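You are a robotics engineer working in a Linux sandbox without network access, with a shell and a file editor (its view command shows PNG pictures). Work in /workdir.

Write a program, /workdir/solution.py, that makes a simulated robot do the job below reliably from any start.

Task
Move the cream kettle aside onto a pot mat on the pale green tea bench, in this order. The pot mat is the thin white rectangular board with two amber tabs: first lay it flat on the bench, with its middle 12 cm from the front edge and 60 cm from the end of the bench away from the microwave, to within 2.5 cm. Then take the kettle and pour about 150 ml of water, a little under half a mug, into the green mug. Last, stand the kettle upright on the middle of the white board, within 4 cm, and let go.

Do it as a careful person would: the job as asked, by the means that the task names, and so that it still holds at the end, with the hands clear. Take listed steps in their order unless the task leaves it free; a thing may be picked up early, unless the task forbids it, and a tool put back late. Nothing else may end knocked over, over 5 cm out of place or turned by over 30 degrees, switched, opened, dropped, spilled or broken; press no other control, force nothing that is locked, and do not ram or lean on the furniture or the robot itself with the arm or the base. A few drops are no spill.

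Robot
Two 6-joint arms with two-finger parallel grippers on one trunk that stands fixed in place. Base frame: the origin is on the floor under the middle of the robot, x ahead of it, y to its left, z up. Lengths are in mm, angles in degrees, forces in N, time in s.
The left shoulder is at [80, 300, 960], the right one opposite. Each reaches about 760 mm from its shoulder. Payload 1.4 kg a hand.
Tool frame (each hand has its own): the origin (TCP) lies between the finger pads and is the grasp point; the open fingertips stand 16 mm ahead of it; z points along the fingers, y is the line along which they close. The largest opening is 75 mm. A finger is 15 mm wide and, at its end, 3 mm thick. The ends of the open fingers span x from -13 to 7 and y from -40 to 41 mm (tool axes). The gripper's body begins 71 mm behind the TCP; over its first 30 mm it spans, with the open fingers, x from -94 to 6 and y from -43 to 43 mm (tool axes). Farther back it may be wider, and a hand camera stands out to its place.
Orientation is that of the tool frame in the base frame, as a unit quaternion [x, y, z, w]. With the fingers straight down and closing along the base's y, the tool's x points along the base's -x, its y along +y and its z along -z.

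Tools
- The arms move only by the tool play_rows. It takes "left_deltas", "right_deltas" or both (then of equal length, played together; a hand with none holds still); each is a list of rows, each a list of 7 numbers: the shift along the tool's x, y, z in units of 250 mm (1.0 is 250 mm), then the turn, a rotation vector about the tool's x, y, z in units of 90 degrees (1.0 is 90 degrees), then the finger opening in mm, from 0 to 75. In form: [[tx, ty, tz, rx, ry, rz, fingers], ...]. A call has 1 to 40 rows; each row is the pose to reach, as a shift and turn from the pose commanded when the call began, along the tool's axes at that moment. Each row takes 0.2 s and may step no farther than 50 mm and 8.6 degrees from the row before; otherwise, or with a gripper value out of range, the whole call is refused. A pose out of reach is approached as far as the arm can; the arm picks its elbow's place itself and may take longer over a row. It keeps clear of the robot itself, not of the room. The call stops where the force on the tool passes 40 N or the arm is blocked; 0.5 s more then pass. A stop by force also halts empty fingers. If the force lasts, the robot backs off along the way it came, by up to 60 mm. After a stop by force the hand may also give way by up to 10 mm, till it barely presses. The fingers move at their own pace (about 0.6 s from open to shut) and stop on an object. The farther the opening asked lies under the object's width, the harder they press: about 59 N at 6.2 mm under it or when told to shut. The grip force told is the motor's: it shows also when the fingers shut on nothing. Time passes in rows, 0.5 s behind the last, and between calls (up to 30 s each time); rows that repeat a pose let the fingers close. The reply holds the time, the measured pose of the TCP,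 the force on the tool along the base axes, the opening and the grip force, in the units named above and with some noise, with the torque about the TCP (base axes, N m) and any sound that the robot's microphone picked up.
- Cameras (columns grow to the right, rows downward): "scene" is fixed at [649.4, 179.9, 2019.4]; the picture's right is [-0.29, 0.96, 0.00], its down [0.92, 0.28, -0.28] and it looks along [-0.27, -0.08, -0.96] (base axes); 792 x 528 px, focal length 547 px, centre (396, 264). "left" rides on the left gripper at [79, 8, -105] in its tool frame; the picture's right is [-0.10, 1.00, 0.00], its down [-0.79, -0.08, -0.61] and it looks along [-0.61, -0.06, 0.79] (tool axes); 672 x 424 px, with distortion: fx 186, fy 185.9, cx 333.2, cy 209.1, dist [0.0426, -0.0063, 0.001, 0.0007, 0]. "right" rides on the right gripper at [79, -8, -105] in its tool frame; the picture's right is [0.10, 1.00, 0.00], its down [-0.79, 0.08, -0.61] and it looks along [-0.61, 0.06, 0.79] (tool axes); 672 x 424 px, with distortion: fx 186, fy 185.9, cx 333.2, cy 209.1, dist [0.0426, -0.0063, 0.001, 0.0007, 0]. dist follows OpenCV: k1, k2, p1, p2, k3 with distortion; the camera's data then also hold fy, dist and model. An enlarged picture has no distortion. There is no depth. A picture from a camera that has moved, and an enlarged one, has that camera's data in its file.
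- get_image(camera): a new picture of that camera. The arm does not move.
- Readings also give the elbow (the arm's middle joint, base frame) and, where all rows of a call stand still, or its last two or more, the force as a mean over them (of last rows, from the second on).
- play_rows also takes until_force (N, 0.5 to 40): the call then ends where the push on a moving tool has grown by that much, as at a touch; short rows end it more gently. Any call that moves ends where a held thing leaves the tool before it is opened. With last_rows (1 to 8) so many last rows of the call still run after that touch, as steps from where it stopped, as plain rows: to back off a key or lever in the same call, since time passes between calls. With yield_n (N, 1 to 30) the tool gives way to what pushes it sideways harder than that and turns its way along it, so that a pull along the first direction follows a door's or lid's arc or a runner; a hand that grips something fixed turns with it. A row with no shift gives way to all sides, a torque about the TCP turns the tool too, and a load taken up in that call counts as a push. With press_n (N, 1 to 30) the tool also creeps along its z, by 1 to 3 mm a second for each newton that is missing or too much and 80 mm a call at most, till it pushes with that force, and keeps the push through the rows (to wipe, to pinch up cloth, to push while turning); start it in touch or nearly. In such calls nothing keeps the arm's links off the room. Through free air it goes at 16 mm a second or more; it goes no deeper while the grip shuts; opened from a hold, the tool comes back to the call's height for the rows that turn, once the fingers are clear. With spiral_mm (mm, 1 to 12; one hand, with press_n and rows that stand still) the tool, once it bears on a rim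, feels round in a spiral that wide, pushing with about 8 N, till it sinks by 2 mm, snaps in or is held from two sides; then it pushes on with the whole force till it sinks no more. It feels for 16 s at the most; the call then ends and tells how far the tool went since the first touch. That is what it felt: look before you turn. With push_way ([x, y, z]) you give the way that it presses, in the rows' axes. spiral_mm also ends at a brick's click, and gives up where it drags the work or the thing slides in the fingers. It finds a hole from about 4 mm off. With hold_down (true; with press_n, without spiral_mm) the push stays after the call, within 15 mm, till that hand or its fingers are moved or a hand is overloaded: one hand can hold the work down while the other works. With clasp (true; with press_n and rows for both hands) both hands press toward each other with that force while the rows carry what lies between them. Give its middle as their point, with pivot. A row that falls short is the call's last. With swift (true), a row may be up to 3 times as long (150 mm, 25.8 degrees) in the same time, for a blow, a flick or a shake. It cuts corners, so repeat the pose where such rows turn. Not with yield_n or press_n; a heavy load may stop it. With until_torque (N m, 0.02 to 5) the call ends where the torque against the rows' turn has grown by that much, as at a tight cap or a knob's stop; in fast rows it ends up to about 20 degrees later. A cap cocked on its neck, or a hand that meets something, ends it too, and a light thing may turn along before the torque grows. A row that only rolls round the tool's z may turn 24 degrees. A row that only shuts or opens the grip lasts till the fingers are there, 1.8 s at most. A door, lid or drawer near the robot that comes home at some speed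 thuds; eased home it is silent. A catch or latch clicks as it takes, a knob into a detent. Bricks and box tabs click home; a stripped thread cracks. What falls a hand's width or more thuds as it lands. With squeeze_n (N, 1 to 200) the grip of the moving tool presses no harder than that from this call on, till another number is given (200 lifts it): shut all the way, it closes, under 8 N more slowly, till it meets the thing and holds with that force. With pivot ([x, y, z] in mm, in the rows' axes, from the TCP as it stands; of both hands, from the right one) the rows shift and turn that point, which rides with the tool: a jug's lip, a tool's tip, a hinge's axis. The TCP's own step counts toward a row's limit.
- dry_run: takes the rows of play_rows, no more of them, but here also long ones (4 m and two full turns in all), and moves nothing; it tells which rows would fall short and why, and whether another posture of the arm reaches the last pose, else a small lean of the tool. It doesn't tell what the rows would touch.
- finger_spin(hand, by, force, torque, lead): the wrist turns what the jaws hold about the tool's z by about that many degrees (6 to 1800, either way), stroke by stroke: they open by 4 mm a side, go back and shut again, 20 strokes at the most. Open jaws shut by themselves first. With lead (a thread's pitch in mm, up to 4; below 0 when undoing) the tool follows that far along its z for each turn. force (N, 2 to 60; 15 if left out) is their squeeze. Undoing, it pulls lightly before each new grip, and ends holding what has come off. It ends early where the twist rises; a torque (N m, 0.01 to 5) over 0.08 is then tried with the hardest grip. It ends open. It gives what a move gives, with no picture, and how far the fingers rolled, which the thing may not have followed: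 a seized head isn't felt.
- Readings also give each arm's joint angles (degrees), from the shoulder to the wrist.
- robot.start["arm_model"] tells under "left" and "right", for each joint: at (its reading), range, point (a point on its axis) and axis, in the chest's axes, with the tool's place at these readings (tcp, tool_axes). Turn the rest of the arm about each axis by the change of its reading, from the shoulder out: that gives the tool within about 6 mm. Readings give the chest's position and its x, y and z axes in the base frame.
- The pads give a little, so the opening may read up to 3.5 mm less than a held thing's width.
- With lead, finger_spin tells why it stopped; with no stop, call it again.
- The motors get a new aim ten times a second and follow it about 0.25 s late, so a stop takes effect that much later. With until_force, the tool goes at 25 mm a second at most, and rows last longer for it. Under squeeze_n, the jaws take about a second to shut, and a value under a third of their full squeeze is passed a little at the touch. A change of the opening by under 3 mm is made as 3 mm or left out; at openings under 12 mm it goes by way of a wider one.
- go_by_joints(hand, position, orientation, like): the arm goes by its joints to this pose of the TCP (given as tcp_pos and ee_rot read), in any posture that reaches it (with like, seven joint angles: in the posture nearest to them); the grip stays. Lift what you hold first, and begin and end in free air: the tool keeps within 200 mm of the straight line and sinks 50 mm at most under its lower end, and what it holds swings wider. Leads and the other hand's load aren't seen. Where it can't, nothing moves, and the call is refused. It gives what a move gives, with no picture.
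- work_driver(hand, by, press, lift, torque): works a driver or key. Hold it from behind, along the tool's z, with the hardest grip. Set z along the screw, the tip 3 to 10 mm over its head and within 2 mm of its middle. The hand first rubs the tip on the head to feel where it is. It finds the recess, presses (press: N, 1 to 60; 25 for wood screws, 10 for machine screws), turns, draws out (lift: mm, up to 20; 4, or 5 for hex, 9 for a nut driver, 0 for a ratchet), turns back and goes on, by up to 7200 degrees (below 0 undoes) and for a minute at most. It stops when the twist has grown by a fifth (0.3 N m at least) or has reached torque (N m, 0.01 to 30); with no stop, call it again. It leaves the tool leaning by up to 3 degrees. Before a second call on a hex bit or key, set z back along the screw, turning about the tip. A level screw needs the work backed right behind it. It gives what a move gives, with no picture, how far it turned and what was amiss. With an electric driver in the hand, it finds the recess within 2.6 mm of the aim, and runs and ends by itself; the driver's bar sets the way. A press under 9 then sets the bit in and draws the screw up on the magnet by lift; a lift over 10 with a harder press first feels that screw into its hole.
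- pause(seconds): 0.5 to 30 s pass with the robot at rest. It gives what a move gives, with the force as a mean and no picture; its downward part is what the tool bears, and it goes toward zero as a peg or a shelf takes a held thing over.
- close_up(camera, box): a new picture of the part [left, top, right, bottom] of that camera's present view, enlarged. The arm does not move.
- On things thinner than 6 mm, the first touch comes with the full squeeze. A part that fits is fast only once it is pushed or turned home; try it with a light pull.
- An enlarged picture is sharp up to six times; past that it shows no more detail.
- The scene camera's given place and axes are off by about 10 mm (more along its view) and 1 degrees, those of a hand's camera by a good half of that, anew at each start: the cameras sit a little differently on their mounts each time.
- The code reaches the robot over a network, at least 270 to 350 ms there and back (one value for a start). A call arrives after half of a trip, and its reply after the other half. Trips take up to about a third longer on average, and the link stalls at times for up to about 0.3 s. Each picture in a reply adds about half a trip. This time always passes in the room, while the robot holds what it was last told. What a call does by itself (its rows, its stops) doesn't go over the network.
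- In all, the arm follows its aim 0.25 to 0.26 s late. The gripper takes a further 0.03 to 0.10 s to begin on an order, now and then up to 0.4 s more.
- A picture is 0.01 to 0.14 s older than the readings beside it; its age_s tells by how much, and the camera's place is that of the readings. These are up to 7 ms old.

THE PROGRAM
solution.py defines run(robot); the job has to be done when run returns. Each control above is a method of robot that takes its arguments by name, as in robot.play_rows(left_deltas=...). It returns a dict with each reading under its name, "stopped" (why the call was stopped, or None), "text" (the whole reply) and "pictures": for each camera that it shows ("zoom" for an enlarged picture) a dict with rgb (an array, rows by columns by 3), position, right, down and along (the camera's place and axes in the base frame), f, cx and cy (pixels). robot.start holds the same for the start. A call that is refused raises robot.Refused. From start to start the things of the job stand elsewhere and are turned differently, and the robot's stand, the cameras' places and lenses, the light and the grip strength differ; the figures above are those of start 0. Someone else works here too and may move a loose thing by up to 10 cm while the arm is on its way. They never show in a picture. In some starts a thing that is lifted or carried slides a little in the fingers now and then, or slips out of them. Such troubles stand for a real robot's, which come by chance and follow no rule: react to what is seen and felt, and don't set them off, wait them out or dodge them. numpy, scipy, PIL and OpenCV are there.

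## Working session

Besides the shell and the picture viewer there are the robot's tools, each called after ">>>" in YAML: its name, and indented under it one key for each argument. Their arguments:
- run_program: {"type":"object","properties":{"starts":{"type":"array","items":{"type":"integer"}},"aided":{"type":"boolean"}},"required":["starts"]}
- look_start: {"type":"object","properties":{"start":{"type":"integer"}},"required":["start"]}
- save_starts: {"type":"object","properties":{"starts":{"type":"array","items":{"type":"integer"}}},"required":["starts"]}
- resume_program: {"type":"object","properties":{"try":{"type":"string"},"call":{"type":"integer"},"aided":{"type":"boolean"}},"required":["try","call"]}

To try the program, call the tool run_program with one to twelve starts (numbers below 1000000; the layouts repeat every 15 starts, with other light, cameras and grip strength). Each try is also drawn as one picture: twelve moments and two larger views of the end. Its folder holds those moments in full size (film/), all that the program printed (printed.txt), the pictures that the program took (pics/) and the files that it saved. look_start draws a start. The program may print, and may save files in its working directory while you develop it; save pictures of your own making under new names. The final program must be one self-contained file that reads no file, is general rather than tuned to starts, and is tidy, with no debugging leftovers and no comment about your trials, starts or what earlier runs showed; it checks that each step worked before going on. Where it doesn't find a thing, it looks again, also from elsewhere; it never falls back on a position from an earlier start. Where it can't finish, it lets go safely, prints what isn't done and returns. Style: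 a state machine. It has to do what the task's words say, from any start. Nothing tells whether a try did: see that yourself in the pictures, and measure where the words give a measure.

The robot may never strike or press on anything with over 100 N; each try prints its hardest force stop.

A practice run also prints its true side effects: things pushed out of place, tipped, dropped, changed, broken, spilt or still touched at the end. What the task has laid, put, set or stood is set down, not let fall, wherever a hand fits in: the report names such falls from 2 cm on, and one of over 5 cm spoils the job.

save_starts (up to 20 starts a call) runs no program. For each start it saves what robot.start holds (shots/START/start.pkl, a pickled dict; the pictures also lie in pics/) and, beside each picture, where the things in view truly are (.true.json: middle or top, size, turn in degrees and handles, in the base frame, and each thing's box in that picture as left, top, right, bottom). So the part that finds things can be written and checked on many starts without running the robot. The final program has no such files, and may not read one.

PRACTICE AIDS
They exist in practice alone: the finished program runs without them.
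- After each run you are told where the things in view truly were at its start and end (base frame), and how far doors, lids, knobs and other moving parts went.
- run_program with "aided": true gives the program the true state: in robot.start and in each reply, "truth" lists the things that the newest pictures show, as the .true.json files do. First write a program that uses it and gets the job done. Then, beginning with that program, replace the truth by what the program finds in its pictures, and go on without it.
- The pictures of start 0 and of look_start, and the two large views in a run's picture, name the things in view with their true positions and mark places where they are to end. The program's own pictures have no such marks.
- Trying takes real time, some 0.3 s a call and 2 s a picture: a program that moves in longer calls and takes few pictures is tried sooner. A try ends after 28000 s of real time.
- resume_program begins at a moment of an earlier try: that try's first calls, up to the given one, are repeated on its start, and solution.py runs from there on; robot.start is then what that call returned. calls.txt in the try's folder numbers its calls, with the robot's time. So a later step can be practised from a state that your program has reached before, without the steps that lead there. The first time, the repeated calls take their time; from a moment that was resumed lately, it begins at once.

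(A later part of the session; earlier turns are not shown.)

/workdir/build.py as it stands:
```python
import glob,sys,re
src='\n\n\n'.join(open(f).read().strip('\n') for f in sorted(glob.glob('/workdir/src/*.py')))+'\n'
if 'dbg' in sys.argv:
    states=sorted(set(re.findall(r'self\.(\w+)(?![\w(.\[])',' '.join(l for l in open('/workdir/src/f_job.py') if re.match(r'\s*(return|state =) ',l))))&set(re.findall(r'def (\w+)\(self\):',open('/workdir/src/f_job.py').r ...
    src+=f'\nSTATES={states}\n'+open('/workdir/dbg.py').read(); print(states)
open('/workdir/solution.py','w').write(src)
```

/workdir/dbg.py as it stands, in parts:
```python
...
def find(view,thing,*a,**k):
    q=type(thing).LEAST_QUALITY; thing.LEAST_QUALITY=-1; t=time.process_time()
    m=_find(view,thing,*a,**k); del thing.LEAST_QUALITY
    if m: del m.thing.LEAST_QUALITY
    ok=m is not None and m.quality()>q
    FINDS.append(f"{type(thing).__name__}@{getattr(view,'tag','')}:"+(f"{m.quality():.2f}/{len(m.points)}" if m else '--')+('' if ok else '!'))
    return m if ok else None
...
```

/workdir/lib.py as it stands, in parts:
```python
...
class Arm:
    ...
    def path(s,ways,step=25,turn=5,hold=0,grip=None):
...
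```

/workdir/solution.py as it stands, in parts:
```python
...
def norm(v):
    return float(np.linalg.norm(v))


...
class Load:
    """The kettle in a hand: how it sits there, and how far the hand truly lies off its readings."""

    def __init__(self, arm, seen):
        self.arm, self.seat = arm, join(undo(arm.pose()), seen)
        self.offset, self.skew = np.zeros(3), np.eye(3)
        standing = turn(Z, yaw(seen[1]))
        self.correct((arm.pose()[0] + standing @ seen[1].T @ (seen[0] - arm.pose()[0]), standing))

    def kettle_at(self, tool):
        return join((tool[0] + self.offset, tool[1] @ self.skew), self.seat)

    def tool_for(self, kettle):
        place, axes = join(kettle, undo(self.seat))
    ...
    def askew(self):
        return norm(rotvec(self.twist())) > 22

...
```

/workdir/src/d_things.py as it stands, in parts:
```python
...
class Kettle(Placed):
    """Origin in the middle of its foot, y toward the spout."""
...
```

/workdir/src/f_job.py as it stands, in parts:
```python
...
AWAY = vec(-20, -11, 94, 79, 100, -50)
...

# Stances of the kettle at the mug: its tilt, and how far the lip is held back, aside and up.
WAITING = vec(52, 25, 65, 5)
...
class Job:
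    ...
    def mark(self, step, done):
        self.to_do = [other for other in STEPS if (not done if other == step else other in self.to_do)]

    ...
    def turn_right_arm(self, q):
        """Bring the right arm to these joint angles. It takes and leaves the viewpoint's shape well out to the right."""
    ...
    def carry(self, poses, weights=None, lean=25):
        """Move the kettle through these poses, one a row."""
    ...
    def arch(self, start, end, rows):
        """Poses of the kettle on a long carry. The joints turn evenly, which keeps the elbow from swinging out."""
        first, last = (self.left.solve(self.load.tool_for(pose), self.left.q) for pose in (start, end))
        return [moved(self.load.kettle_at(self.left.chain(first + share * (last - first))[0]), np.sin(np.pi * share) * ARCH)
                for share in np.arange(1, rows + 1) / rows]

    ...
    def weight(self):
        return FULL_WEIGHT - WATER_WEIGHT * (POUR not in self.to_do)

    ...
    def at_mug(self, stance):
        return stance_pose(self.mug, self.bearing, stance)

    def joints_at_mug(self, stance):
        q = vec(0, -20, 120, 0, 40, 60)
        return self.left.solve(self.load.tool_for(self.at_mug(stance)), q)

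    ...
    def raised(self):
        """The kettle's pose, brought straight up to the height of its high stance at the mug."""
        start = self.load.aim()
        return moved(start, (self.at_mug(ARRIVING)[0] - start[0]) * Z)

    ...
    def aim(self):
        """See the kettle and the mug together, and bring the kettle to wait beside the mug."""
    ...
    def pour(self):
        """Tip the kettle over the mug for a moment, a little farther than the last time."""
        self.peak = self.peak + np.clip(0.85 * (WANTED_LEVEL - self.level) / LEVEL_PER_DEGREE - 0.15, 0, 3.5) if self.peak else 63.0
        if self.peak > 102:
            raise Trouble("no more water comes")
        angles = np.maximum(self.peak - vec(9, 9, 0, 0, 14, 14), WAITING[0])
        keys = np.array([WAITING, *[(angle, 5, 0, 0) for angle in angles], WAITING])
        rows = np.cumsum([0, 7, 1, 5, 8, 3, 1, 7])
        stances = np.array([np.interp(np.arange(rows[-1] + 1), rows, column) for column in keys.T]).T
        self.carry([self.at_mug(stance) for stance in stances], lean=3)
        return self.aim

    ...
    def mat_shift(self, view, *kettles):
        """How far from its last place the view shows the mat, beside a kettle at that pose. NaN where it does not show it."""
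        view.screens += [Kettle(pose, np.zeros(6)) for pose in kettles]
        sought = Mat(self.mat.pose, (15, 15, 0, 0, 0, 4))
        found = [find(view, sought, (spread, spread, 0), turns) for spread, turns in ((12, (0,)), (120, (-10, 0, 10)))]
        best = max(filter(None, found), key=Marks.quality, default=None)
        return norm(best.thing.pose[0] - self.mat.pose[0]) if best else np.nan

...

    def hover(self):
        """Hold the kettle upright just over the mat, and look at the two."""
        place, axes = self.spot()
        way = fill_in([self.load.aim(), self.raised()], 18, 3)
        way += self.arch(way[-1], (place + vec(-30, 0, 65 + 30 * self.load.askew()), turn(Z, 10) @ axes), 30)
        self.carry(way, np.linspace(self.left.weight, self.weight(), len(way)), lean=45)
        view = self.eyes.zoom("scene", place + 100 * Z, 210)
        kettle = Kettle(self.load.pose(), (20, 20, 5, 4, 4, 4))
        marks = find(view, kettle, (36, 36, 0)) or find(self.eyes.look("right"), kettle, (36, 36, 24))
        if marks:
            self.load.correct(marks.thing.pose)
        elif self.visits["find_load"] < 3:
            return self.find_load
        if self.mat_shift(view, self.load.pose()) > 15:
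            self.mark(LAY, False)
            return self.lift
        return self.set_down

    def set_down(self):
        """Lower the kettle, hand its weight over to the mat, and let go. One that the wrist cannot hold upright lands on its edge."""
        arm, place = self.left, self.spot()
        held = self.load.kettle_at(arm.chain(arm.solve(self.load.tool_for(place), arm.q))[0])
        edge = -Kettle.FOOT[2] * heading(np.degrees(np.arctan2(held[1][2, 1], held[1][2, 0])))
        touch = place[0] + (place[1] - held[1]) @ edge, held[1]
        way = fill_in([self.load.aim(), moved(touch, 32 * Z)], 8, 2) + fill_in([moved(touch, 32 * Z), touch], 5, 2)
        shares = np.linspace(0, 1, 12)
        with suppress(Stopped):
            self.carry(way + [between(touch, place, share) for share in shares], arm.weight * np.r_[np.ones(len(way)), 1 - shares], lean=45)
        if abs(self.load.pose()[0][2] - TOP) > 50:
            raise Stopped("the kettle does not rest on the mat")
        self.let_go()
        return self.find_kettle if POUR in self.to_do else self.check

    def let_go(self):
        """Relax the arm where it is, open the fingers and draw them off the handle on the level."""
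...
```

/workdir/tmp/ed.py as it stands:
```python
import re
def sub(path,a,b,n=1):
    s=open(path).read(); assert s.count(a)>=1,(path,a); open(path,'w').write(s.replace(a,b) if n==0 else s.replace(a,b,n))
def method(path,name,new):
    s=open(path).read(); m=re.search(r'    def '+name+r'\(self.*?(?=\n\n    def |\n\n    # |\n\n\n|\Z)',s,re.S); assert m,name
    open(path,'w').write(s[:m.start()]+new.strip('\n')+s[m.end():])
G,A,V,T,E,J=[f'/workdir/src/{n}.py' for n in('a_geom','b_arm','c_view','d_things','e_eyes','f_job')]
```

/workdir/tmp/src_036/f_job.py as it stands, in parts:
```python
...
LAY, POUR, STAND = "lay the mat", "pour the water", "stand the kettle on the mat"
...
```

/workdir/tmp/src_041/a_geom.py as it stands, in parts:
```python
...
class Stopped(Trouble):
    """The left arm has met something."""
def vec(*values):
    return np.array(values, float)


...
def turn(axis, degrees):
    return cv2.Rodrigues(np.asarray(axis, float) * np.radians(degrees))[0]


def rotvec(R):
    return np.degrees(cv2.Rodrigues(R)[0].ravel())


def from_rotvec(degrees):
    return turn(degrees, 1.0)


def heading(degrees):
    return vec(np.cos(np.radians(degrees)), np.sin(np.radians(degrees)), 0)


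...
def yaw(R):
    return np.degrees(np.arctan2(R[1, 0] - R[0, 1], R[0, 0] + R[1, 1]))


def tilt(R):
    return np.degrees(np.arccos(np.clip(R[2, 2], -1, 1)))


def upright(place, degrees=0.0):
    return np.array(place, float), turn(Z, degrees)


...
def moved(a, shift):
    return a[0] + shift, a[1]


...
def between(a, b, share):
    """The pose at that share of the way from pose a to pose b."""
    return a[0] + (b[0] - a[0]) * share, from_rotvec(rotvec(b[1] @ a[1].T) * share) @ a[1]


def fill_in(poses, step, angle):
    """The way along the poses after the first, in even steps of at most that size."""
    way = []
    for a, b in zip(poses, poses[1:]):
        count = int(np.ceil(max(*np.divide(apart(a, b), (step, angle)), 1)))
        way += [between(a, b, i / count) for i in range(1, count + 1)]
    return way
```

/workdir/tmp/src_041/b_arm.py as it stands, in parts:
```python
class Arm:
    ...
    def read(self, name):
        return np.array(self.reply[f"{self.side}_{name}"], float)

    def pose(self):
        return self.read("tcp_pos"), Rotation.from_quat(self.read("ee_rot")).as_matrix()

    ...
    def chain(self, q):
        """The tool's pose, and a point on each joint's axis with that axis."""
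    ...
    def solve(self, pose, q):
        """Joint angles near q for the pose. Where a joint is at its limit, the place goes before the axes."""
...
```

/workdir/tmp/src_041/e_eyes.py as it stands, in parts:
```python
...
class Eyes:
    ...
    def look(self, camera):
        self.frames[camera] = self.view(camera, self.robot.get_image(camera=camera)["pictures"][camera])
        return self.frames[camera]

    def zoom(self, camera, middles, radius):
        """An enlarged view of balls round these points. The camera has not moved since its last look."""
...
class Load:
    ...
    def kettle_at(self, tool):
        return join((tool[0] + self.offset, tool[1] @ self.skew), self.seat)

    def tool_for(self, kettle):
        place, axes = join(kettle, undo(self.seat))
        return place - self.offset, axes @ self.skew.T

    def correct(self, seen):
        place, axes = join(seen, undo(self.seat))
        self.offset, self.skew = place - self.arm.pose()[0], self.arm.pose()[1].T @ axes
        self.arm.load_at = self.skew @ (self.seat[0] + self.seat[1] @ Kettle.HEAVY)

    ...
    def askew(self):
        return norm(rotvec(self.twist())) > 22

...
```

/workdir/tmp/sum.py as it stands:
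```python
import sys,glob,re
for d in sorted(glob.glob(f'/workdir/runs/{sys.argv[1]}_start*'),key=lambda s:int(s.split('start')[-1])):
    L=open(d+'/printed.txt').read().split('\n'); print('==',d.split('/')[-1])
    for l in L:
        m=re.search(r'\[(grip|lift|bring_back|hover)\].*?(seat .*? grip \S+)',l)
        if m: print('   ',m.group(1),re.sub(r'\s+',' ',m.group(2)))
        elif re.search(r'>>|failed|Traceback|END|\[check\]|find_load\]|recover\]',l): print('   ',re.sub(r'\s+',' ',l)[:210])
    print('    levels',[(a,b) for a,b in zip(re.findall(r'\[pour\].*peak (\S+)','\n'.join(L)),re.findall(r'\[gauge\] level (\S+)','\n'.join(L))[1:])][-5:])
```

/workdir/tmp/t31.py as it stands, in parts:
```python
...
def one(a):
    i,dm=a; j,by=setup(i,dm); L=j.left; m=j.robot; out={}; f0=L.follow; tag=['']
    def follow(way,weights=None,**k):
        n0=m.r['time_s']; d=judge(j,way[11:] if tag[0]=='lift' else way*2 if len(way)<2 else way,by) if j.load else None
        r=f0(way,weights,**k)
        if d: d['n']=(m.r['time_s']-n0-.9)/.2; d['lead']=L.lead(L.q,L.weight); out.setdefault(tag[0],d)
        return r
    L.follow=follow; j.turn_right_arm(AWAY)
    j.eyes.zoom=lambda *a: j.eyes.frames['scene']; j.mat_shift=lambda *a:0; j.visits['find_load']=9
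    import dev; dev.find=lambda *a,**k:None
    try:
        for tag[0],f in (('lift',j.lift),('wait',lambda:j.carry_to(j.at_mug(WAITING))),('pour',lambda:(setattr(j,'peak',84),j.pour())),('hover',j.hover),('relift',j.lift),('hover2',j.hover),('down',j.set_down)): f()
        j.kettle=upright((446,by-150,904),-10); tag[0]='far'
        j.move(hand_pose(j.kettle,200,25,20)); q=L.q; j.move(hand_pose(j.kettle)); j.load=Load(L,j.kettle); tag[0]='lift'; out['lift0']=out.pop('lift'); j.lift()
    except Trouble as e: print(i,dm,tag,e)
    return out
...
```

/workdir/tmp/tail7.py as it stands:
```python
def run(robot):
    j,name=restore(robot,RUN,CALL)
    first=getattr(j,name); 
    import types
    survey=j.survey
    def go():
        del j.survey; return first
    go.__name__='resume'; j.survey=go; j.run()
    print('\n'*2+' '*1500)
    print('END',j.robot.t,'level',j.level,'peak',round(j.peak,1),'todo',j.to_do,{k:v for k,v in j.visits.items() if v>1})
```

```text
truly, at the start (base frame, mm): place mat blank middle [388.0, -215.0, 902.0], turned -90.0 degrees; tea bench top [608.0, 100.0, 900.0], turned -90.0 degrees; kettle middle [688.0, 87.0, 1014.0], turned -90.0 degrees; mug middle [401.0, 304.0, 947.0], turned 119.0 degrees; microwave timer dial middle [438.0, 417.0, 997.0], turned to 0.0 degrees (shut 0.0, open 300.0); microwave power dial middle [438.0, 417.0, 1094.0], turned to 180.0 degrees (shut 0.0, open 180.0); teaspoon middle [370.0, -466.0, 907.0], turned -90.0 degrees; kitchen scale tare button middle [442.0, -501.0, 919.0], slid to -0.0 (shut 0.0, open 2.0); kitchen scale middle [528.0, -446.0, 909.0], turned -90.0 degrees; tea bench first drawer middle [511.0, 430.0, 797.0], slid to 0.0 (shut 0.0, open 320.0); microwave door middle [466.0, 646.0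, 1041.0], turned to 0.0 degrees (shut 0.0, open 100.0); kettle switch middle [591.0, 63.0, 938.0], turned to 0.0 degrees (shut 0.0, open 14.0); kitchen door lever middle [-31.0, 563.0, 1021.0], turned to -0.0 degrees (shut 0.0, open 40.0); toaster browning dial middle [540.0, -176.0, 938.0], turned to 100.0 degrees (shut 0.0, open 250.0); tea bench second drawer middle [511.0, -230.0, 797.0], slid to 0.0 (shut 0.0, open 320.0); kettle lid middle [689.0, 115.0, 1115.0], turned to -0.0 degrees (shut 0.0, open 82.0)
truly, at the end (base frame, mm): place mat blank middle [443.0, -43.0, 902.0], turned -90.0 degrees; tea bench top [608.0, 100.0, 900.0], turned -90.0 degrees; kettle middle [437.0, -71.0, 1002.0], turned -102.0 degrees; mug middle [401.0, 304.0, 947.0], turned 119.0 degrees; kettle lid middle [443.0, -43.0, 1103.0], turned to -0.0 degrees (shut 0.0, open 82.0); kettle switch middle [337.0, -74.0, 926.0], turned to 0.0 degrees (shut 0.0, open 14.0); teaspoon middle [370.0, -466.0, 907.0], turned -90.0 degrees; kitchen scale tare button middle [442.0, -501.0, 919.0], slid to -0.0 (shut 0.0, open 2.0); toaster browning dial middle [540.0, -176.0, 938.0], turned to 100.0 degrees (shut 0.0, open 250.0); kitchen scale middle [528.0, -446.0, 909.0], turned -90.0 degrees; toaster lever middle [649.0, -146.0, 1026.0], slid to -0.0 (shut 0.0, open 76.0); tea bench second drawer middle [511.0, -230.0, 797.0], slid to 0.0 (shut 0.0, open 320.0); toaster middle [680.0, -146.0, 995.0], turned -90.0 degrees
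truly, parts that move: microwave timer dial turns from 0 (shut) to 300 (open) degrees: 0 at the start, 0 to 0 on the way, 0 at the end; microwave power dial turns from 0 (shut) to 180 (open) degrees: 180 at the start, 180 to 180 on the way, 180 at the end; kitchen scale tare button slides from 0 (shut) to 2 (open) mm: -0 at the start, -0 to -0 on the way, -0 at the end; tea bench first drawer slides from 0 (shut) to 320 (open) mm: 0 at the start, 0 to 0 on the way, 0 at the end; microwave door turns from 0 (shut) to 100 (open) degrees: 0 at the start, 0 to 0 on the way, 0 at the end; kettle switch turns from 0 (shut) to 14 (open) degrees: 0 at the start, 0 to 0 on the way, 0 at the end; kitchen door lever turns from 0 (shut) to 40 (open) degrees: -0 at the start, -0 to -0 on the way, -0 at the end; toaster browning dial turns from 0 (shut) to 250 (open) degrees: 100 at the start, 100 to 100 on the way, 100 at the end
ap 18.5 peak 83.4
80 188.2 [aim] mug err [11.9 -2.9] lip true [-59.5 -23.6  89.9] est [-60.7 -20.2  87.4] tilt 48.3 rot err [ 0.2  0.8 -0.3] Mug@s79:0.59/84 Mug@r80:0.62/82 Kettle@s79:0.65/98 Kettle@r80:0.64/71
81 188.2 [gauge] level 44.5 Mug@r81:0.70/82 W 44.5:0.137 seen 4.0
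84 201.7 [bring_back] K [ 214.7  172.8 1013.9] tilt 48.3 est-true [11.6  2.6 -3.4] [ 0.4  0.1 -0.8] seat [  32.9 -130.7  112.7] [  0.4 -16.6   2.4] grip 56.2 trk [-2.8  1.2 16.5] lead 66 gap 18.5 Mat@s84:0.82/122 Mat@s84:0.82/122
86 210.6 [hover] K [390.7 -37.9 964.4] tilt 5.0 est-true [10.2  2.7 15.7] [-0.  -0.1 -0.4] seat [  42.4 -121.5  123.7] [ -1.5 -20.8   2.1] grip 55.6 trk [ 0.3 -0.6 -0.8] lead 56 gap 18.5 Kettle@s86:0.76/140 Mat@s86:0.70/72 Mat@s86:0.70/72
90 224.6 [set_down] 
91 224.6 [check] mat true [-7.  7.] yaw -90.0 kettle-mat [0.2 3.2 2. ] tilt 0.0 Kettle@s91:0.73/183 Mat@s91:0.50/56 Mat@s91:0.31/51!
All done.


                                                                                                                                                                                                                                                                                                                                                                                                                                                                                                                                                                                                                                                                                                                                                                                                                                                                                                                                                                                                                                                                                                                                                                                                                                                                                                                                                                                                                                                                                                                                                            
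END 224.6 level 44.5 peak 83.5 todo [] {'survey': 2, 'aim': 11, 'gauge': 9, 'pour': 8}

start 56: the program ran to its end; ended at 226 s after 92 calls; force stops 0; side effects: none; picture: runs/045_start56/film.png
truly, at the start (base frame, mm): place mat blank middle [419.0, -180.0, 902.0], turned -90.0 degrees; tea bench top [608.0, 100.0, 900.0], turned -90.0 degrees; kettle middle [688.0, 87.0, 1014.0], turned -90.0 degrees; mug middle [445.0, 179.0, 947.0], turned 7.0 degrees; microwave timer dial middle [438.0, 417.0, 997.0], turned to 0.0 degrees (shut 0.0, open 300.0); teaspoon middle [370.0, -460.0, 907.0], turned -90.0 degrees; microwave power dial middle [438.0, 417.0, 1094.0], turned to 180.0 degrees (shut 0.0, open 180.0); kitchen scale tare button middle [442.0, -495.0, 919.0], slid to -0.0 (shut 0.0, open 2.0); kitchen scale middle [528.0, -440.0, 909.0], turned -90.0 degrees; tea bench first drawer middle [511.0, 430.0, 797.0], slid to 0.0 (shut 0.0, open 320.0); microwave door middle [466.0, 646.0, 1041.0], turned to 0.0 degrees (shut 0.0, open 100.0); kettle switch middle [591.0, 63.0, 938.0], turned to 0.0 degrees (shut 0.0, open 14.0); tea bench second drawer middle [511.0, -230.0, 797.0], slid to 0.0 (shut 0.0, open 320.0); toaster browning dial middle [540.0, -170.0, 938.0], turned to 100.0 degrees (shut 0.0, open 250.0); kettle lid middle [689.0, 115.0, 1115.0], turned to -0.0 degrees (shut 0.0, open 82.0); kettle base middle [688.0, 118.0, 911.0], turned -90.0 degrees
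truly, at the end (base frame, mm): place mat blank middle [452.0, -54.0, 902.0], turned -91.0 degrees; tea bench top [608.0, 100.0, 900.0], turned -90.0 degrees; kettle middle [444.0, -75.0, 1002.0], turned -91.0 degrees; mug middle [445.0, 179.0, 947.0], turned 7.0 degrees; kettle switch middle [347.0, -97.0, 926.0], turned to 0.0 degrees (shut 0.0, open 14.0); kettle lid middle [445.0, -47.0, 1103.0], turned to -0.0 degrees (shut 0.0, open 82.0); teaspoon middle [370.0, -460.0, 907.0], turned -90.0 degrees; toaster browning dial middle [540.0, -170.0, 938.0], turned to 100.0 degrees (shut 0.0, open 250.0); kitchen scale tare button middle [442.0, -495.0, 919.0], slid to -0.0 (shut 0.0, open 2.0); toaster cancel button middle [543.0, -110.0, 938.0], slid to -0.0 (shut 0.0, open 2.0); kitchen scale middle [528.0, -440.0, 909.0], turned -90.0 degrees; tea bench second drawer middle [511.0, -230.0, 797.0], slid to 0.0 (shut 0.0, open 320.0); toaster lever middle [649.0, -140.0, 1026.0], slid to -0.0 (shut 0.0, open 76.0); toaster middle [680.0, -140.0, 995.0], turned -90.0 degrees
truly, parts that move: microwave timer dial turns from 0 (shut) to 300 (open) degrees: 0 at the start, 0 to 0 on the way, 0 at the end; microwave power dial turns from 0 (shut) to 180 (open) degrees: 180 at the start, 180 to 180 on the way, 180 at the end; kitchen scale tare button slides from 0 (shut) to 2 (open) mm: -0 at the start, -0 to -0 on the way, -0 at the end; tea bench first drawer slides from 0 (shut) to 320 (open) mm: 0 at the start, 0 to 0 on the way, 0 at the end; microwave door turns from 0 (shut) to 100 (open) degrees: 0 at the start, 0 to 0 on the way, 0 at the end; kettle switch turns from 0 (shut) to 14 (open) degrees: 0 at the start, 0 to 0 on the way, 0 at the end; tea bench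 second drawer slides from 0 (shut) to 320 (open) mm: 0 at the start, 0 to 0 on the way, 0 at the end; toaster browning dial turns from 0 (shut) to 250 (open) degrees: 100 at the start, 100 to 100 on the way, 100 at the end
eak 82.3
82 192.8 [aim] mug err [-6.  -2.4] lip true [-63.4 -21.9  67.9] est [-59.5 -21.6  71.6] tilt 50.5 rot err [ 0.3 -0.1 -0. ] Mug@s81:0.14/32! Mug@r82:0.54/81 Kettle@s81:0.66/125 Kettle@r82:0.67/67
83 192.8 [gauge] level 44.5 Mug@r83:0.70/81 W 44.5:0.123 seen 4.0
85 203.4 [bring_back] K [ 198.9  138.1 1000.7] tilt 50.5 est-true [-3.5 -6.1  1.8] [ 0.  -0.3  0.1] seat [  14.2 -121.2   95.8] [ 1.3  1.2 -6.2] grip 52.3 trk [0.4 0.5 3.4] lead 32 gap 21.4 Mat@s85:0.83/122 Mat@s85:0.83/122
87 212.0 [hover] K [423.3 -40.2 956.4] tilt 2.1 est-true [-5.  -1.6 12.6] [-0.1 -0.1  0.4] seat [  14.4 -123.1   95.6] [ 2.7  2.6 -5.6] grip 52.1 trk [-2.1  3.7 -4.9] lead 61 gap 21.4 Kettle@s87:0.70/78 Mat@s87:0.68/54 Mat@s87:0.68/54
91 225.0 [set_down] 
92 225.0 [check] mat true [ 2. -4.] yaw -91.0 kettle-mat [-7.6 10.   2. ] tilt 0.2 Kettle@s92:0.60/113 Mat@s92:0.65/65 Mat@s92:0.65/65
All done.


                                                                                                                                                                                                                                                                                                                                                                                                                                                                                                                                                                                                                                                                                                                                                                                                                                                                                                                                                                                                                                                                                                                                                                                                                                                                                                                               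                                                                                                                                                                                                                             
END 225.0 level 44.5 peak 82.2 todo [] {'survey': 3, 'slide_mat': 2, 'aim': 9, 'gauge': 8, 'pour': 7}
```

```bash
cd /workdir && python3 tmp/sum.py 045 | grep -v -e '\[check' -e END
```

```text
== 045_start3
    grip seat [ 17.1 -127.2 80.1] [ 2.5 3.4 -7.2] grip 55.7
    lift seat [ 12.9 -107.5 94.8] [ 0.6 7.9 -0.8] grip 56.1
    bring_back seat [ 37.3 -104.9 111.3] [-0.8 -6.9 10.2] grip 55.7
    hover seat [ 38. -118. 106.3] [ 3.4 -8.3 7.7] grip 56.0
    levels [('76.8', '0.0'), ('79.5', '13.0'), ('83.5', '29.5'), ('85.4', '42.5'), ('85.6', '45.5')]
== 045_start45
    grip seat [ 11.2 -122.8 110.7] [-3.5 -1.5 -4.8] grip 58.9
    lift seat [ 6.8 -132.9 105. ] [-0.3 0.3 -6.1] grip 58.9
    bring_back seat [ 6.3 -131.3 104. ] [-0.6 0.8 -5.1] grip 58.4
    hover seat [ 10. -126.7 110.3] [-3.6 0.3 -4.5] grip 59.0
    levels [('70.0', '0.0'), ('73.6', '0.0'), ('77.1', '12.5'), ('80.4', '31.0'), ('82.1', '44.0')]
== 045_start46
    grip seat [ 18.7 -123.4 94.8] [ 2.7 0.1 -5.3] grip 54.7
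    lift seat [ 23.7 -123. 104.9] [ 3.5 -2.3 -0.9] grip 53.7
    bring_back seat [ 26.3 -123. 107.3] [ 3.1 -4.8 1.3] grip 54.1
    hover seat [ 27.8 -123.8 108.5] [ 3.1 -5.3 1.1] grip 53.9
    levels [('73.4', '0.0'), ('76.8', '10.0'), ('80.4', '22.5'), ('83.2', '40.0'), ('84.0', '47.5')]
== 045_start47
    grip seat [ 10.8 -124.6 108. ] [ 2.9 -1.8 -2.9] grip 54.6
    lift seat [ 18.7 -127. 104.6] [ 6.2 -1.8 -2.9] grip 54.8
    bring_back seat [ 25.2 -124.5 110.7] [ 5. -6.9 1.1] grip 54.6
    hover seat [ 20.8 -122.4 121.3] [ 2. -10.9 2.2] grip 54.8
    levels [('73.3', '0.0'), ('76.9', '10.0'), ('80.4', '26.0'), ('82.9', '39.5'), ('83.5', '46.5')]
== 045_start49
    grip seat [ 6.2 -125.3 99.8] [-2.3 0.5 -6.6] grip 58.8
    lift seat [ 10.7 -130.4 101.3] [ 0.5 1.2 -4.6] grip 59.1
    bring_back seat [ 27.6 -128.1 114.4] [ -1. -11. 2.9] grip 59.3
    hover seat [ 27.6 -122.4 122.2] [ -3.8 -14.6 2.3] grip 58.4
    levels [('76.2', '0.0'), ('79.6', '18.5'), ('83.0', '39.0'), ('82.8', '42.0'), ('83.7', '44.0')]
== 045_start50
    grip seat [ 25.5 -121.3 88.3] [ 1.1 0.8 -3.1] grip 56.7
    lift seat [ 22.8 -117.7 98.3] [-0.3 -0.1 -1.8] grip 56.5
    bring_back seat [ 22.2 -118.2 98.1] [-0.1 0.1 -1.8] grip 56.8
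    hover seat [ 27.8 -122. 94.4] [ 2.1 0.3 -3.1] grip 56.4
    levels [('73.8', '0.0'), ('77.0', '11.0'), ('80.8', '26.5'), ('83.2', '43.5'), ('83.2', '48.0')]
== 045_start51
    grip seat [ 13.1 -124.5 109.9] [-1.1 -2.6 -2.8] grip 58.1
    lift seat [ 15.7 -130.4 103.6] [ 1.5 -2.3 -3.5] grip 58.1
    bring_back seat [ 15.7 -130.6 104.1] [ 1.2 -2. -3.5] grip 58.1
    hover seat [ 11.9 -123.6 112.6] [-1.9 -1.3 -2.2] grip 57.9
    levels [('73.5', '0.0'), ('76.9', '0.0'), ('80.4', '22.0'), ('83.8', '42.0'), ('84.1', '49.5')]
== 045_start53
    grip seat [ 18.6 -120.9 102.9] [-4. -1.2 -4.7] grip 57.0
    lift seat [ 12.1 -131.9 112.2] [-2.4 -1.6 -2.3] grip 57.0
    bring_back seat [ 14.4 -132.3 112.7] [-2.6 -4.1 -1.4] grip 57.4
    hover seat [ 27.5 -123.3 114.5] [-4.6 -3.9 -1.3] grip 57.0
    levels [('73.3', '0.0'), ('76.7', '10.5'), ('80.2', '27.5'), ('82.6', '42.0'), ('82.8', '47.5')]
== 045_start54
    grip seat [ 17.7 -120.5 99.9] [-0.7 -1.3 -4.7] grip 55.7
    lift seat [ 14.7 -130.3 97.5] [ 2. -1.2 -2.3] grip 56.3
    bring_back seat [ 32.9 -130.7 112.7] [ 0.4 -16.6 2.4] grip 56.2
    hover seat [ 42.4 -121.5 123.7] [ -1.5 -20.8 2.1] grip 55.6
    levels [('73.3', '0.0'), ('76.6', '9.5'), ('79.7', '20.5'), ('83.1', '39.0'), ('83.4', '44.5')]
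== 045_start56
    grip seat [ 14.9 -123.7 91.1] [ 1. 1.4 -6.1] grip 52.1
    lift seat [ 13.5 -122.1 96.9] [ 1.8 1.1 -6.9] grip 52.3
    bring_back seat [ 14.2 -121.2 95.8] [ 1.3 1.2 -6.2] grip 52.3
    hover seat [ 14.4 -123.1 95.6] [ 2.7 2.6 -5.6] grip 52.1
    levels [('69.9', '0.0'), ('73.4', '0.0'), ('76.6', '14.0'), ('80.3', '31.5'), ('82.3', '44.5')]
```

```bash
cd /workdir && for s in 54 49 3 47; do echo == $s; grep -E '\[(lift|line_up|pour|aim)\]' runs/045_start$s/printed.txt | sed -E 's/ +/ /g; s/Mug@.*//; s/mug err \[[^]]*\]//; s/seat.*grip//' | awk '/pour|lift|line_up/ || NR<6' | cut -c1-190; done
```

```text
== 54
30 82.4 [lift] lip true [-57.8 -26.8 124.1] est [-60.7 -29.6 140.7] tilt 54.1 rot err [ 2.7 0.1 -0.8]  56.3 trk [-1.7 0.9 1.3] lead 38 gap 20.2
35 96.2 [line_up] lip true [-58.8 -25.5 124.1] est [-60.6 -29.2 141.3] tilt 53.8 rot err [ 2.5 0.3 -1.2] trk [-1.6 1. 1.4] lead 38 gap 20.2 bearing -46 view [ 38.7 33.7 42.4 12.6 21.2 -107.4
38 100.4 [aim]  lip true [-63.9 -25.9 65.9] est [-65. -21.7 63.2] tilt 51.4 rot err [ 0.6 1.2 -0.7] 
40 100.4 [aim]  lip true [-63.9 -25.9 65.9] est [-64.7 -21.6 63.9] tilt 51.4 rot err [ 0.5 1.2 -0.4] 
43 111.2 [pour] lip true [-63.7 -26.7 65.9] est [-64.4 -21.8 64.9] tilt 51.1 rot err [ 0.6 0.7 -0.6] trk [0.1 0.8 2. ] lead 43 gap 20.2 peak 63.0
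48 122.0 [pour] lip true [-59.1 -26.2 63.8] est [-64.9 -22.3 61.3] tilt 50.8 rot err [-0. -0.3 0.9] trk [ 0.4 0.8 -0.2] lead 45 gap 19.8 peak 66.5
53 132.7 [pour] lip true [-63.7 -27.3 63.9] est [-63.8 -23. 62. ] tilt 51.4 rot err [ 0.5 0.9 -0.6] trk [0. 0.1 0.5] lead 48 gap 19.8 peak 69.8
58 143.8 [pour] lip true [-56.4 -27.8 68.3] est [-63. -22.2 66.1] tilt 50.4 rot err [ 0.2 -1.2 1.2] trk [-0.9 0.4 2.4] lead 47 gap 19.6 peak 73.3
63 154.6 [pour] lip true [-58.2 -25.6 69.3] est [-62.6 -22. 67.5] tilt 50.1 rot err [ 0.1 -0.6 0.7] trk [-0.2 -0.1 3.1] lead 53 gap 19.4 peak 76.6
67 164.6 [pour] lip true [-62.3 -25.7 75.6] est [-64.1 -21.2 73. ] tilt 49.4 rot err [ 0.3 0.5 -0.3] trk [-1.3 0. 5.2] lead 57 gap 19.4 peak 79.7
71 174.7 [pour] lip true [-48.4 -26.1 82.9] est [-60.3 -20.4 81.1] tilt 48.5 rot err [ 0.3 -8.5 1.2] trk [-1.7 -0.5 10.3] lead 52 gap 18.7 peak 83.1
78 188.2 [pour] lip true [-59.5 -23.6 89.9] est [-61.3 -19.6 88.4] tilt 48.3 rot err [ 0.3 0.7 -0.1] trk [-2.8 1.2 16.5] lead 66 gap 18.5 peak 83.4
== 49
31 84.4 [lift] lip true [-76.3 -49.4 124.9] est [-61.7 -29. 144. ] tilt 53.8 rot err [ 2.9 0.7 -1.9]  59.1 trk [-1.4 1. 2.9] lead 32 gap 21.2
36 97.2 [line_up] lip true [-76.6 -48.7 124.9] est [-61.5 -28.6 144.7] tilt 53.9 rot err [ 3.1 1.4 -1.9] trk [-1.3 1. 3. ] lead 32 gap 21.2 bearing -58 view [ 39.4 34.5 27.7 43.3 31. -106.9]
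39 101.3 [aim]  lip true [-64.8 -23.9 66.8] est [-65.5 -22. 64.4] tilt 51.1 rot err [ 0.5 0.8 -0.3] 
41 101.3 [aim]  lip true [-64.8 -23.9 66.8] est [-64.4 -21.7 67.5] tilt 51.1 rot err [ 0.7 0.7 -0.5] 
44 112.1 [pour] lip true [-63.4 -25.8 63.8] est [-63.7 -23.8 64.4] tilt 51.4 rot err [ 0.7 0.6 -0.4] trk [-0.9 -0.4 2.4] lead 35 gap 21.2 peak 63.0
49 122.7 [pour] lip true [-65.5 -26.8 63.6] est [-66.1 -24.7 62.9] tilt 51.8 rot err [ 0.8 0.5 -0.1] trk [-1.6 0. 1.9] lead 35 gap 21.2 peak 66.4
54 133.2 [pour] lip true [-60.7 -25.9 63.8] est [-65. -23.7 65.4] tilt 51.1 rot err [ 0.5 -0.5 1. ] trk [-1.2 -0. 3.2] lead 34 gap 20.9 peak 70.1
59 143.9 [pour] lip true [-56.4 -26.8 68.1] est [-64.1 -23.6 68.8] tilt 50.1 rot err [ 0.2 -2.3 2. ] trk [-2.4 0.3 4.3] lead 36 gap 20.4 peak 73.4
64 154.4 [pour] lip true [-63.3 -25.1 69.1] est [-63.6 -23. 69.7] tilt 50.5 rot err [ 0.4 0.2 -0.3] trk [-1.6 0.1 5.2] lead 41 gap 20.2 peak 76.2
69 165.0 [pour] lip true [-63.3 -25. 72.3] est [-63.5 -22.5 72.4] tilt 50.1 rot err [ 0.8 0.4 -0.5] trk [-2.3 -0. 5.3] lead 42 gap 20.2 peak 79.6
73 174.8 [pour] lip true [-48.7 -25.5 76.7] est [-61.2 -21.9 77.7] tilt 48.5 rot err [ 0.1 -4.4 2.8] trk [-2.6 -0.6 8.1] lead 39 gap 19.6 peak 83.0
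80 187.6 [pour] lip true [-60.5 -23.6 85.7] est [-62.6 -21.5 86.4] tilt 48.9 rot err [ 1.2 0.3 -0.3] trk [-4. 0. 13.5] lead 48 gap 19.6 peak 82.8
84 197.5 [pour] lip true [-56.5 -23.7 88.1] est [-61. -20.4 87.4] tilt 47.8 rot err [ 0.4 -3.3 0.1] trk [-3.1 0.1 13.7] lead 50 gap 19.4 peak 83.7
== 3
29 80.6 [lift] lip true [-50.6 -46.7 157.4] est [-59.7 -32.2 144.4] tilt 51.7 rot err [-1.4 4.5 6.3]  56.1 trk [-2. 0.8 9.3] lead 46 gap 23.0
35 94.7 [line_up] lip true [-50.7 -41.5 155.9] est [-60. -27.2 144.4] tilt 50.8 rot err [-1. 5. 6.3] trk [1.3 0.9 4.2] lead 45 gap 22.9 bearing -50 view [ 31.3 34.9 38. 19.5 17. -107.4]
38 99.1 [aim]  lip true [-63.7 -24.3 58.6] est [-61.2 -25.8 54.8] tilt 52.1 rot err [ 0.2 0.7 -0.3] 
40 99.1 [aim]  lip true [-63.7 -24.3 58.6] est [-64.3 -21.7 58.6] tilt 52.1 rot err [0.3 0.4 0.3] 
43 109.8 [pour] lip true [-63.7 -27.2 58.8] est [-64.3 -25.1 57. ] tilt 51.4 rot err [-0.4 0.7 0.2] trk [ 0.2 -0.8 -1.1] lead 42 gap 22.9 peak 63.0
48 120.6 [pour] lip true [-69.3 -28.1 54.8] est [-64.7 -22.6 58.4] tilt 51.8 rot err [0.6 2.9 0.5] trk [ 1.6 -0.2 -2.1] lead 43 gap 22.9 peak 66.2
53 131.2 [pour] lip true [-59.9 -29.1 57.1] est [-65.3 -24. 58.1] tilt 50.7 rot err [-0.6 -0.8 1.7] trk [ 0.4 -0.7 -1.8] lead 43 gap 22.6 peak 70.4
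58 141.9 [pour] lip true [-63.6 -26.1 62. ] est [-63.9 -23.6 62.2] tilt 50.8 rot err [0.1 0.4 0.2] trk [-0.7 -0.4 -0.1] lead 42 gap 22.6 peak 73.5
63 152.5 [pour] lip true [-46.9 -25.9 65.5] est [-61.8 -21.6 63.7] tilt 49.4 rot err [-1. -4.9 4.4] trk [ 1.5 -0. 0.8] lead 42 gap 21.1 peak 76.8
71 166.4 [pour] lip true [-61.1 -21.6 73.4] est [-62.9 -19. 71.9] tilt 49.5 rot err [0.2 0.2 0.3] trk [1.2 1.1 4.1] lead 49 gap 21.1 peak 79.5
75 176.2 [pour] lip true [-58.3 -19.7 79.9] est [-58.3 -18.1 78.3] tilt 48.5 rot err [-0.4 0.4 0.1] trk [ 2.9 -0.2 9.1] lead 44 gap 21.1 peak 83.5
79 186.1 [pour] lip true [-47.4 -23.6 82. ] est [-56.7 -19.5 81.5] tilt 48.1 rot err [-0. -4.1 2.2] trk [ 0.9 -1.1 10.3] lead 43 gap 20.3 peak 85.4
83 196.1 [pour] lip true [-43.3 -24.1 90.2] est [-55.4 -18.1 91.1] tilt 47.5 rot err [ 0.3 -6.9 2.5] trk [ 1.2 -1.3 16.3] lead 48 gap 19.5 peak 85.6
== 47
50 131.2 [lift] lip true [-55.3 -38.6 132.1] est [-58.3 -32.8 148.8] tilt 53.5 rot err [ 3.3 0.1 -1.1]  54.8 trk [-6.2 -3. 5.3] lead 36 gap 20.6
57 147.6 [line_up] lip true [-58.6 -38.6 126.9] est [-61.8 -32.1 140.9] tilt 54.1 rot err [ 2.9 -0.2 -0.9] trk [-3.7 -1.5 0.9] lead 42 gap 20.6 bearing -36 view [ 43.6 37.1 36.1 6.7 18.9 -10
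60 151.9 [aim]  lip true [-62. -26. 60.] est [-61.9 -24.7 67.5] tilt 51.1 rot err [0.9 0.6 0. ] 
62 151.9 [aim]  lip true [-62. -25.5 61.1] est [-61.8 -23.8 63.5] tilt 50.8 rot err [0. 0.1 0. ] 
65 162.6 [pour] lip true [-63.3 -29. 60.7] est [-64.4 -27.8 63.7] tilt 51.2 rot err [0.2 0. 0.3] trk [-4. -3. 2.6] lead 35 gap 20.6 peak 63.0
70 173.3 [pour] lip true [-63.3 -28.7 61.8] est [-62.5 -27.6 64.3] tilt 51.1 rot err [0. 0.6 0.4] trk [-3.7 -2.8 3.7] lead 34 gap 20.6 peak 66.6
75 184.1 [pour] lip true [-63.2 -28.1 62.9] est [-63. -27.4 65.5] tilt 50.8 rot err [-0.1 0.4 0.5] trk [-3.7 -2.8 4.4] lead 33 gap 20.6 peak 69.9
80 194.8 [pour] lip true [-61.8 -28.4 61.9] est [-62.7 -27.4 65.4] tilt 50.8 rot err [0. 0.4 0.5] trk [-3.4 -3.3 3.8] lead 34 gap 20.6 peak 73.3
85 205.4 [pour] lip true [-61.7 -28.9 65. ] est [-62.3 -27.1 67.7] tilt 50.8 rot err [0.1 0.2 0.5] trk [-3.7 -3. 5.6] lead 32 gap 20.6 peak 76.9
89 215.4 [pour] lip true [-54.4 -29.9 65.2] est [-62.1 -26.6 70.3] tilt 50.1 rot err [ 0.2 -2.5 2.5] trk [-4.1 -3.5 5.9] lead 32 gap 20.2 peak 80.4
93 225.4 [pour] lip true [-60.9 -26.6 72.5] est [-61.1 -25. 75.3] tilt 49.2 rot err [-0.1 0.2 0.3] trk [-4.5 -2.8 8.5] lead 36 gap 20.2 peak 82.9
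97 235.5 [pour] lip true [-54.5 -27.8 74.7] est [-59.5 -25.8 76.8] tilt 48.5 rot err [-0.4 -1.8 1.8] trk [-4.8 -4.1 8.9] lead 35 gap 19.9 peak 83.5
```

```bash
cd /workdir && python3 - <<'E'
import glob,re
# onset of the flow, over all runs that log it
out=[]
for d in sorted(glob.glob('/workdir/runs/0[2-4]*_start*')):
    try: t=open(d+'/printed.txt').read()
    except: continue
    P=re.findall(r'\[pour\].*peak (\S+)',t); G=re.findall(r'\[gauge\] level (\S+)',t)[1:]
    pg=[(float(a),float(b)) for a,b in zip(P,G)]
    w=[(a,b) for a,b in pg if b>0]
    if w: out.append((round(w[0][0]-(w[0][1]-5.5)/5.5,1),d.split('/')[-1],w[-1]))
for o in sorted(out): print(o)
E
```

```text
(74.6, '028_start13', (81.5, 50.0))
(74.7, '028_start8', (81.9, 44.5))
(75.0, '028_start1', (82.7, 44.5))
(75.1, '045_start56', (82.3, 44.5))
(75.3, '038_start11', (83.0, 49.0))
(75.4, '028_start0', (82.0, 46.5))
(75.5, '028_start2', (81.8, 47.5))
(75.6, '029_start3', (82.1, 45.0))
(75.6, '029_start5', (82.5, 44.5))
(75.6, '029_start9', (82.2, 44.5))
(75.7, '027_start6', (82.9, 44.5))
(75.7, '028_start4', (82.6, 45.0))
(75.8, '029_start7', (82.9, 48.0))
(75.8, '045_start45', (82.1, 44.0))
(75.8, '045_start53', (82.8, 47.5))
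(75.9, '045_start54', (83.4, 44.5))
(76.0, '045_start46', (84.0, 47.5))
(76.0, '045_start50', (83.2, 48.0))
(76.1, '045_start47', (83.5, 46.5))
(77.0, '038_start7', (84.1, 48.5))
(77.1, '038_start26', (83.8, 48.0))
(77.2, '045_start49', (83.7, 44.0))
(77.4, '045_start51', (84.1, 49.5))
(77.8, '038_start4', (84.7, 48.5))
(77.9, '038_start41', (84.5, 50.0))
(78.1, '045_start3', (85.6, 45.5))
```

```bash
cd /workdir && python3 - <<'E'
import sys; sys.path.insert(0,'tmp')
from ed import *
sub(J,"0, 3.5) if self.peak else 63.0","0, 3.7) if self.peak else 67.0")
method(J,'find_load','''
    def seek_load(self):
        """Seek the held kettle in all the ways that it can turn in the fingers."""
        kettle = Kettle(self.load.pose(), (15, 15, 15, 5, 5, 5))
        for camera in ("scene", "left"):
            marks = find(self.eyes.look(camera), kettle, (32, 32, 32), range(-70, 31, 10), range(-20, 51, 10), Kettle.GRIP, step=8, tries=12)
            if marks:
                self.load.correct(marks.thing.pose)
                return

    def find_load(self):
        """The kettle is not where the hand should have it: clear the view, and look for it."""
        self.turn_right_arm(AWAY)
        self.seek_load()
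        return self.bring_back if self.load.askew() else self.line_up
''')
method(J,'spot','''
    def landing(self):
        """The kettle's poses as it first touches the mat and as it stands there: well off the middle while only the grip is changed."""
        arm, twist = self.left, self.load.twist()
        place, axes = upright(self.mat.pose[0] + (vec(-25, 46, 0) if POUR in self.to_do else -4 * X), 0.8 * yaw(twist) - 10)
        beyond_wrist = max(0, 1 - 18 / max(tilt(twist), 1)) * rotvec(turn(Z, -yaw(twist)) @ twist)
        q = arm.solve(self.load.tool_for((place, axes @ from_rotvec(beyond_wrist))), OVER_MAT)
        held = self.load.kettle_at(arm.chain(q)[0])[1]
        axes = turn(Z, yaw(held))
        edge = -Kettle.FOOT[2] * heading(np.degrees(np.arctan2(held[2, 1], held[2, 0])))
        return (place + (axes - held) @ edge, held), (place, axes)
''')
method(J,'hover','''
    def hover(self):
        """Hold the kettle just over the mat, and look at the two."""
        (place, axes), _ = self.landing()
        way = fill_in([self.load.aim(), self.raised()], 18, 3)
        way += self.arch(way[-1], (place + vec(-30, 0, 65 + 30 * self.load.askew()), turn(Z, 10) @ axes), 30)
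        self.carry(way, np.linspace(self.left.weight, self.weight(), len(way)), lean=45)
        view = self.eyes.zoom("scene", place + 100 * Z, 210)
        kettle = Kettle(self.load.pose(), (20, 20, 5, 4, 4, 4))
        marks = find(view, kettle, (36, 36, 0)) or find(self.eyes.look("right"), kettle, (36, 36, 24))
        if marks:
            self.load.correct(marks.thing.pose)
        else:
            self.seek_load()
        if self.mat_shift(view, self.load.pose()) > 15:
            self.mark(LAY, False)
            return self.lift
        return self.set_down
''')
method(J,'set_down','''
    def set_down(self):
        """Lower the kettle, hand its weight over to the mat, and let go. One that lands on its edge rights itself in the fingers."""
        arm, (touch, standing) = self.left, self.landing()
        way = fill_in([self.load.aim(), moved(touch, 32 * Z)], 8, 2) + fill_in([moved(touch, 32 * Z), touch], 5, 2)
        shares = np.linspace(0, 1, 12 + int(tilt(touch[1]) / 3))
        grips = [self.load.tool_for(between(touch, standing, share))[0] for share in shares]
        with suppress(Stopped):
            self.carry(way + [moved(touch, grip - grips[0]) for grip in grips], arm.weight * np.r_[np.ones(len(way)), 1 - shares], lean=45)
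        if abs(arm.pose()[0][2] - grips[-1][2]) > 50:
            raise Stopped("the kettle does not rest on the mat")
        self.let_go()
        return self.find_kettle if POUR in self.to_do else self.check
''')
sub(J,"# Stances of the kettle","# Joint angles of the left arm from which its postures are sought.\nAT_MUG = vec(0, -20, 120, 0, 40, 60)\nOVER_MAT = vec(-60, 30, 90, -70, 110, 0)\n\n# Stances of the kettle")
sub(J,"""        q = vec(0, -20, 120, 0, 40, 60)
        return self.left.solve(self.load.tool_for(self.at_mug(stance)), q)""","""        return self.left.solve(self.load.tool_for(self.at_mug(stance)), AT_MUG)""")
E
python3 - <<'E'
import pickle,numpy as np
np.set_printoptions(precision=0,suppress=True)
for s in (3,45,46,47,49,53,54):
    S=pickle.load(open(f'/workdir/runs/045_start{s}/states.pkl','rb'))
    print(s,[(k,v['name'],v['arms'][0]['q']) for k,v in S.items() if v['name'] in('set_down','check')])
S=pickle.load(open(f'/workdir/runs/045_start54/states.pkl','rb')); print({k:v['name'] for k,v in S.items()})
E
```

```text
3 [(94, 'set_down', array([ 65.,  45.,  64., -10., 152.,  13.])), (98, 'check', array([ 74.,  22.,  94.,  -2., 152.,  25.]))]
45 [(75, 'set_down', array([ 58.,  18.,  97.,  -8., 142.,  18.])), (79, 'check', array([ 70.,  -2., 122., -12., 144.,  19.]))]
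46 [(94, 'set_down', array([ 55.,   8., 114., -22., 141.,   9.])), (98, 'check', array([ 66., -13., 133., -11., 142.,  18.]))]
47 [(105, 'set_down', array([ 57.,  19., 102., -24., 144.,   4.])), (109, 'check', array([ 71.,  -0., 117.,  -7., 146.,  21.]))]
49 [(92, 'set_down', array([ 65.,  39.,  75., -25., 151.,   5.])), (96, 'check', array([ 73.,  19.,  95.,  -3., 148.,  22.]))]
53 [(95, 'set_down', array([ 61.,  26.,  88., -11., 146.,  17.])), (99, 'check', array([ 71.,   8., 110., -10., 144.,  19.]))]
54 [(86, 'set_down', array([ 66.,  39.,  82., -45., 152.,  -9.])), (90, 'check', array([ 73.,  17.,  95.,  -1., 148.,  22.]))]
{0: 'survey', 3: 'slide_mat', 11: 'survey', 15: 'find_mug', 16: 'find_kettle', 18: 'approach', 27: 'grip', 29: 'lift', 30: 'line_up', 35: 'aim', 38: 'aim', 40: 'gauge', 42: 'pour', 43: 'aim', 45: 'gauge', 47: 'pour', 48: 'aim', 50: 'gauge', 52: 'pour', 53: 'aim', 55: 'gauge', 57: 'pour', 58: 'aim', 60: 'gauge', 62: 'pour', 63: 'aim', 65: 'gauge', 66: 'pour', 67: 'aim', 69: 'gauge', 70: 'pour', 71: 'aim', 74: 'aim', 76: 'gauge', 77: 'pour', 78: 'aim', 80: 'gauge', 81: 'bring_back', 84: 'hover', 86: 'set_down', 90: 'check'}
```

```bash
cd /workdir && python3 - <<'E'
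import sys; sys.path.insert(0,'tmp')
from ed import *
sub(J,"# Joint angles of the left arm from which its postures are sought.\nAT_MUG = vec(0, -20, 120, 0, 40, 60)\nOVER_MAT = vec(-60, 30, 90, -70, 110, 0)\n\n","")
sub(J,"""        return self.left.solve(self.load.tool_for(self.at_mug(stance)), AT_MUG)""","""        return self.left.solve(self.load.tool_for(self.at_mug(stance)), vec(0, -20, 120, 0, 40, 60))""")
sub(J,"OVER_MAT)","arm.q)")
sub(E,"        return norm(rotvec(self.twist())) > 22","        return norm(rotvec(self.twist())) > self.MOST_TWIST")
sub(E,'''lies off its readings."""

''','''lies off its readings."""

    MOST_TWIST = 23

''')
E
sed -i "s/j.mat_shift=lambda \*a:0; j.visits\['find_load'\]=9/j.mat_shift=lambda *a:0/" tmp/t31.py
python3 build.py >/dev/null; timeout 500 python3 tmp/t31.py; python3 build.py dbg >/dev/null && (echo "RUN,CALL='045_start54',71; Load.MOST_TWIST=12"; cat tmp/tail7.py) >> solution.py
```

```text
(0, 0)
   wait n 6 mug 41 hand 182 mw 63 toast 254 door 92 own 52 low 933 tilt 52 roll 0 j3 115 dq 4 step 13 lead 48 j4 3 j5 16 j6 70
   pour n 33 mug 16 hand 160 mw 23 toast 184 door 90 own 52 low 931 tilt 88 roll 0 j3 112 dq 8 step 13 lead 48 j4 -33 j5 16 j6 15
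   hover n 35 mug 14 hand 183 mw 56 toast 81 door 72 own 57 low 949 tilt 52 roll 10 j3 78 dq 5 step 21 lead 65 j4 -13 j5 16 j6 71
   relift n 39 mug 25 hand 183 mw 70 toast 89 door 63 own 93 low 965 tilt 52 roll 5 j3 72 dq 6 step 21 lead 50 j4 -13 j5 20 j6 70
   hover2 n 31 mug 16 hand 183 mw 65 toast 81 door 67 own 93 low 965 tilt 52 roll 9 j3 78 dq 5 step 21 lead 65 j4 -13 j5 20 j6 70
   down n 25 mug 16 hand 164 mw 297 toast 63 door 142 own 99 low 900 tilt 0 roll 0 j3 85 dq 3 step 7 lead 0 j4 -33 j5 124 j6 97
   lift0 n 39 mug 50 hand 59 mw 59 toast 38 door 82 own 93 low 970 tilt 52 roll 1 j3 39 dq 6 step 28 lead 50 j4 -7 j5 20 j6 70
   lift n 39 mug 52 hand 190 mw 70 toast 25 door 66 own 93 low 958 tilt 52 roll 3 j3 79 dq 5 step 25 lead 50 j4 -19 j5 20 j6 70
```

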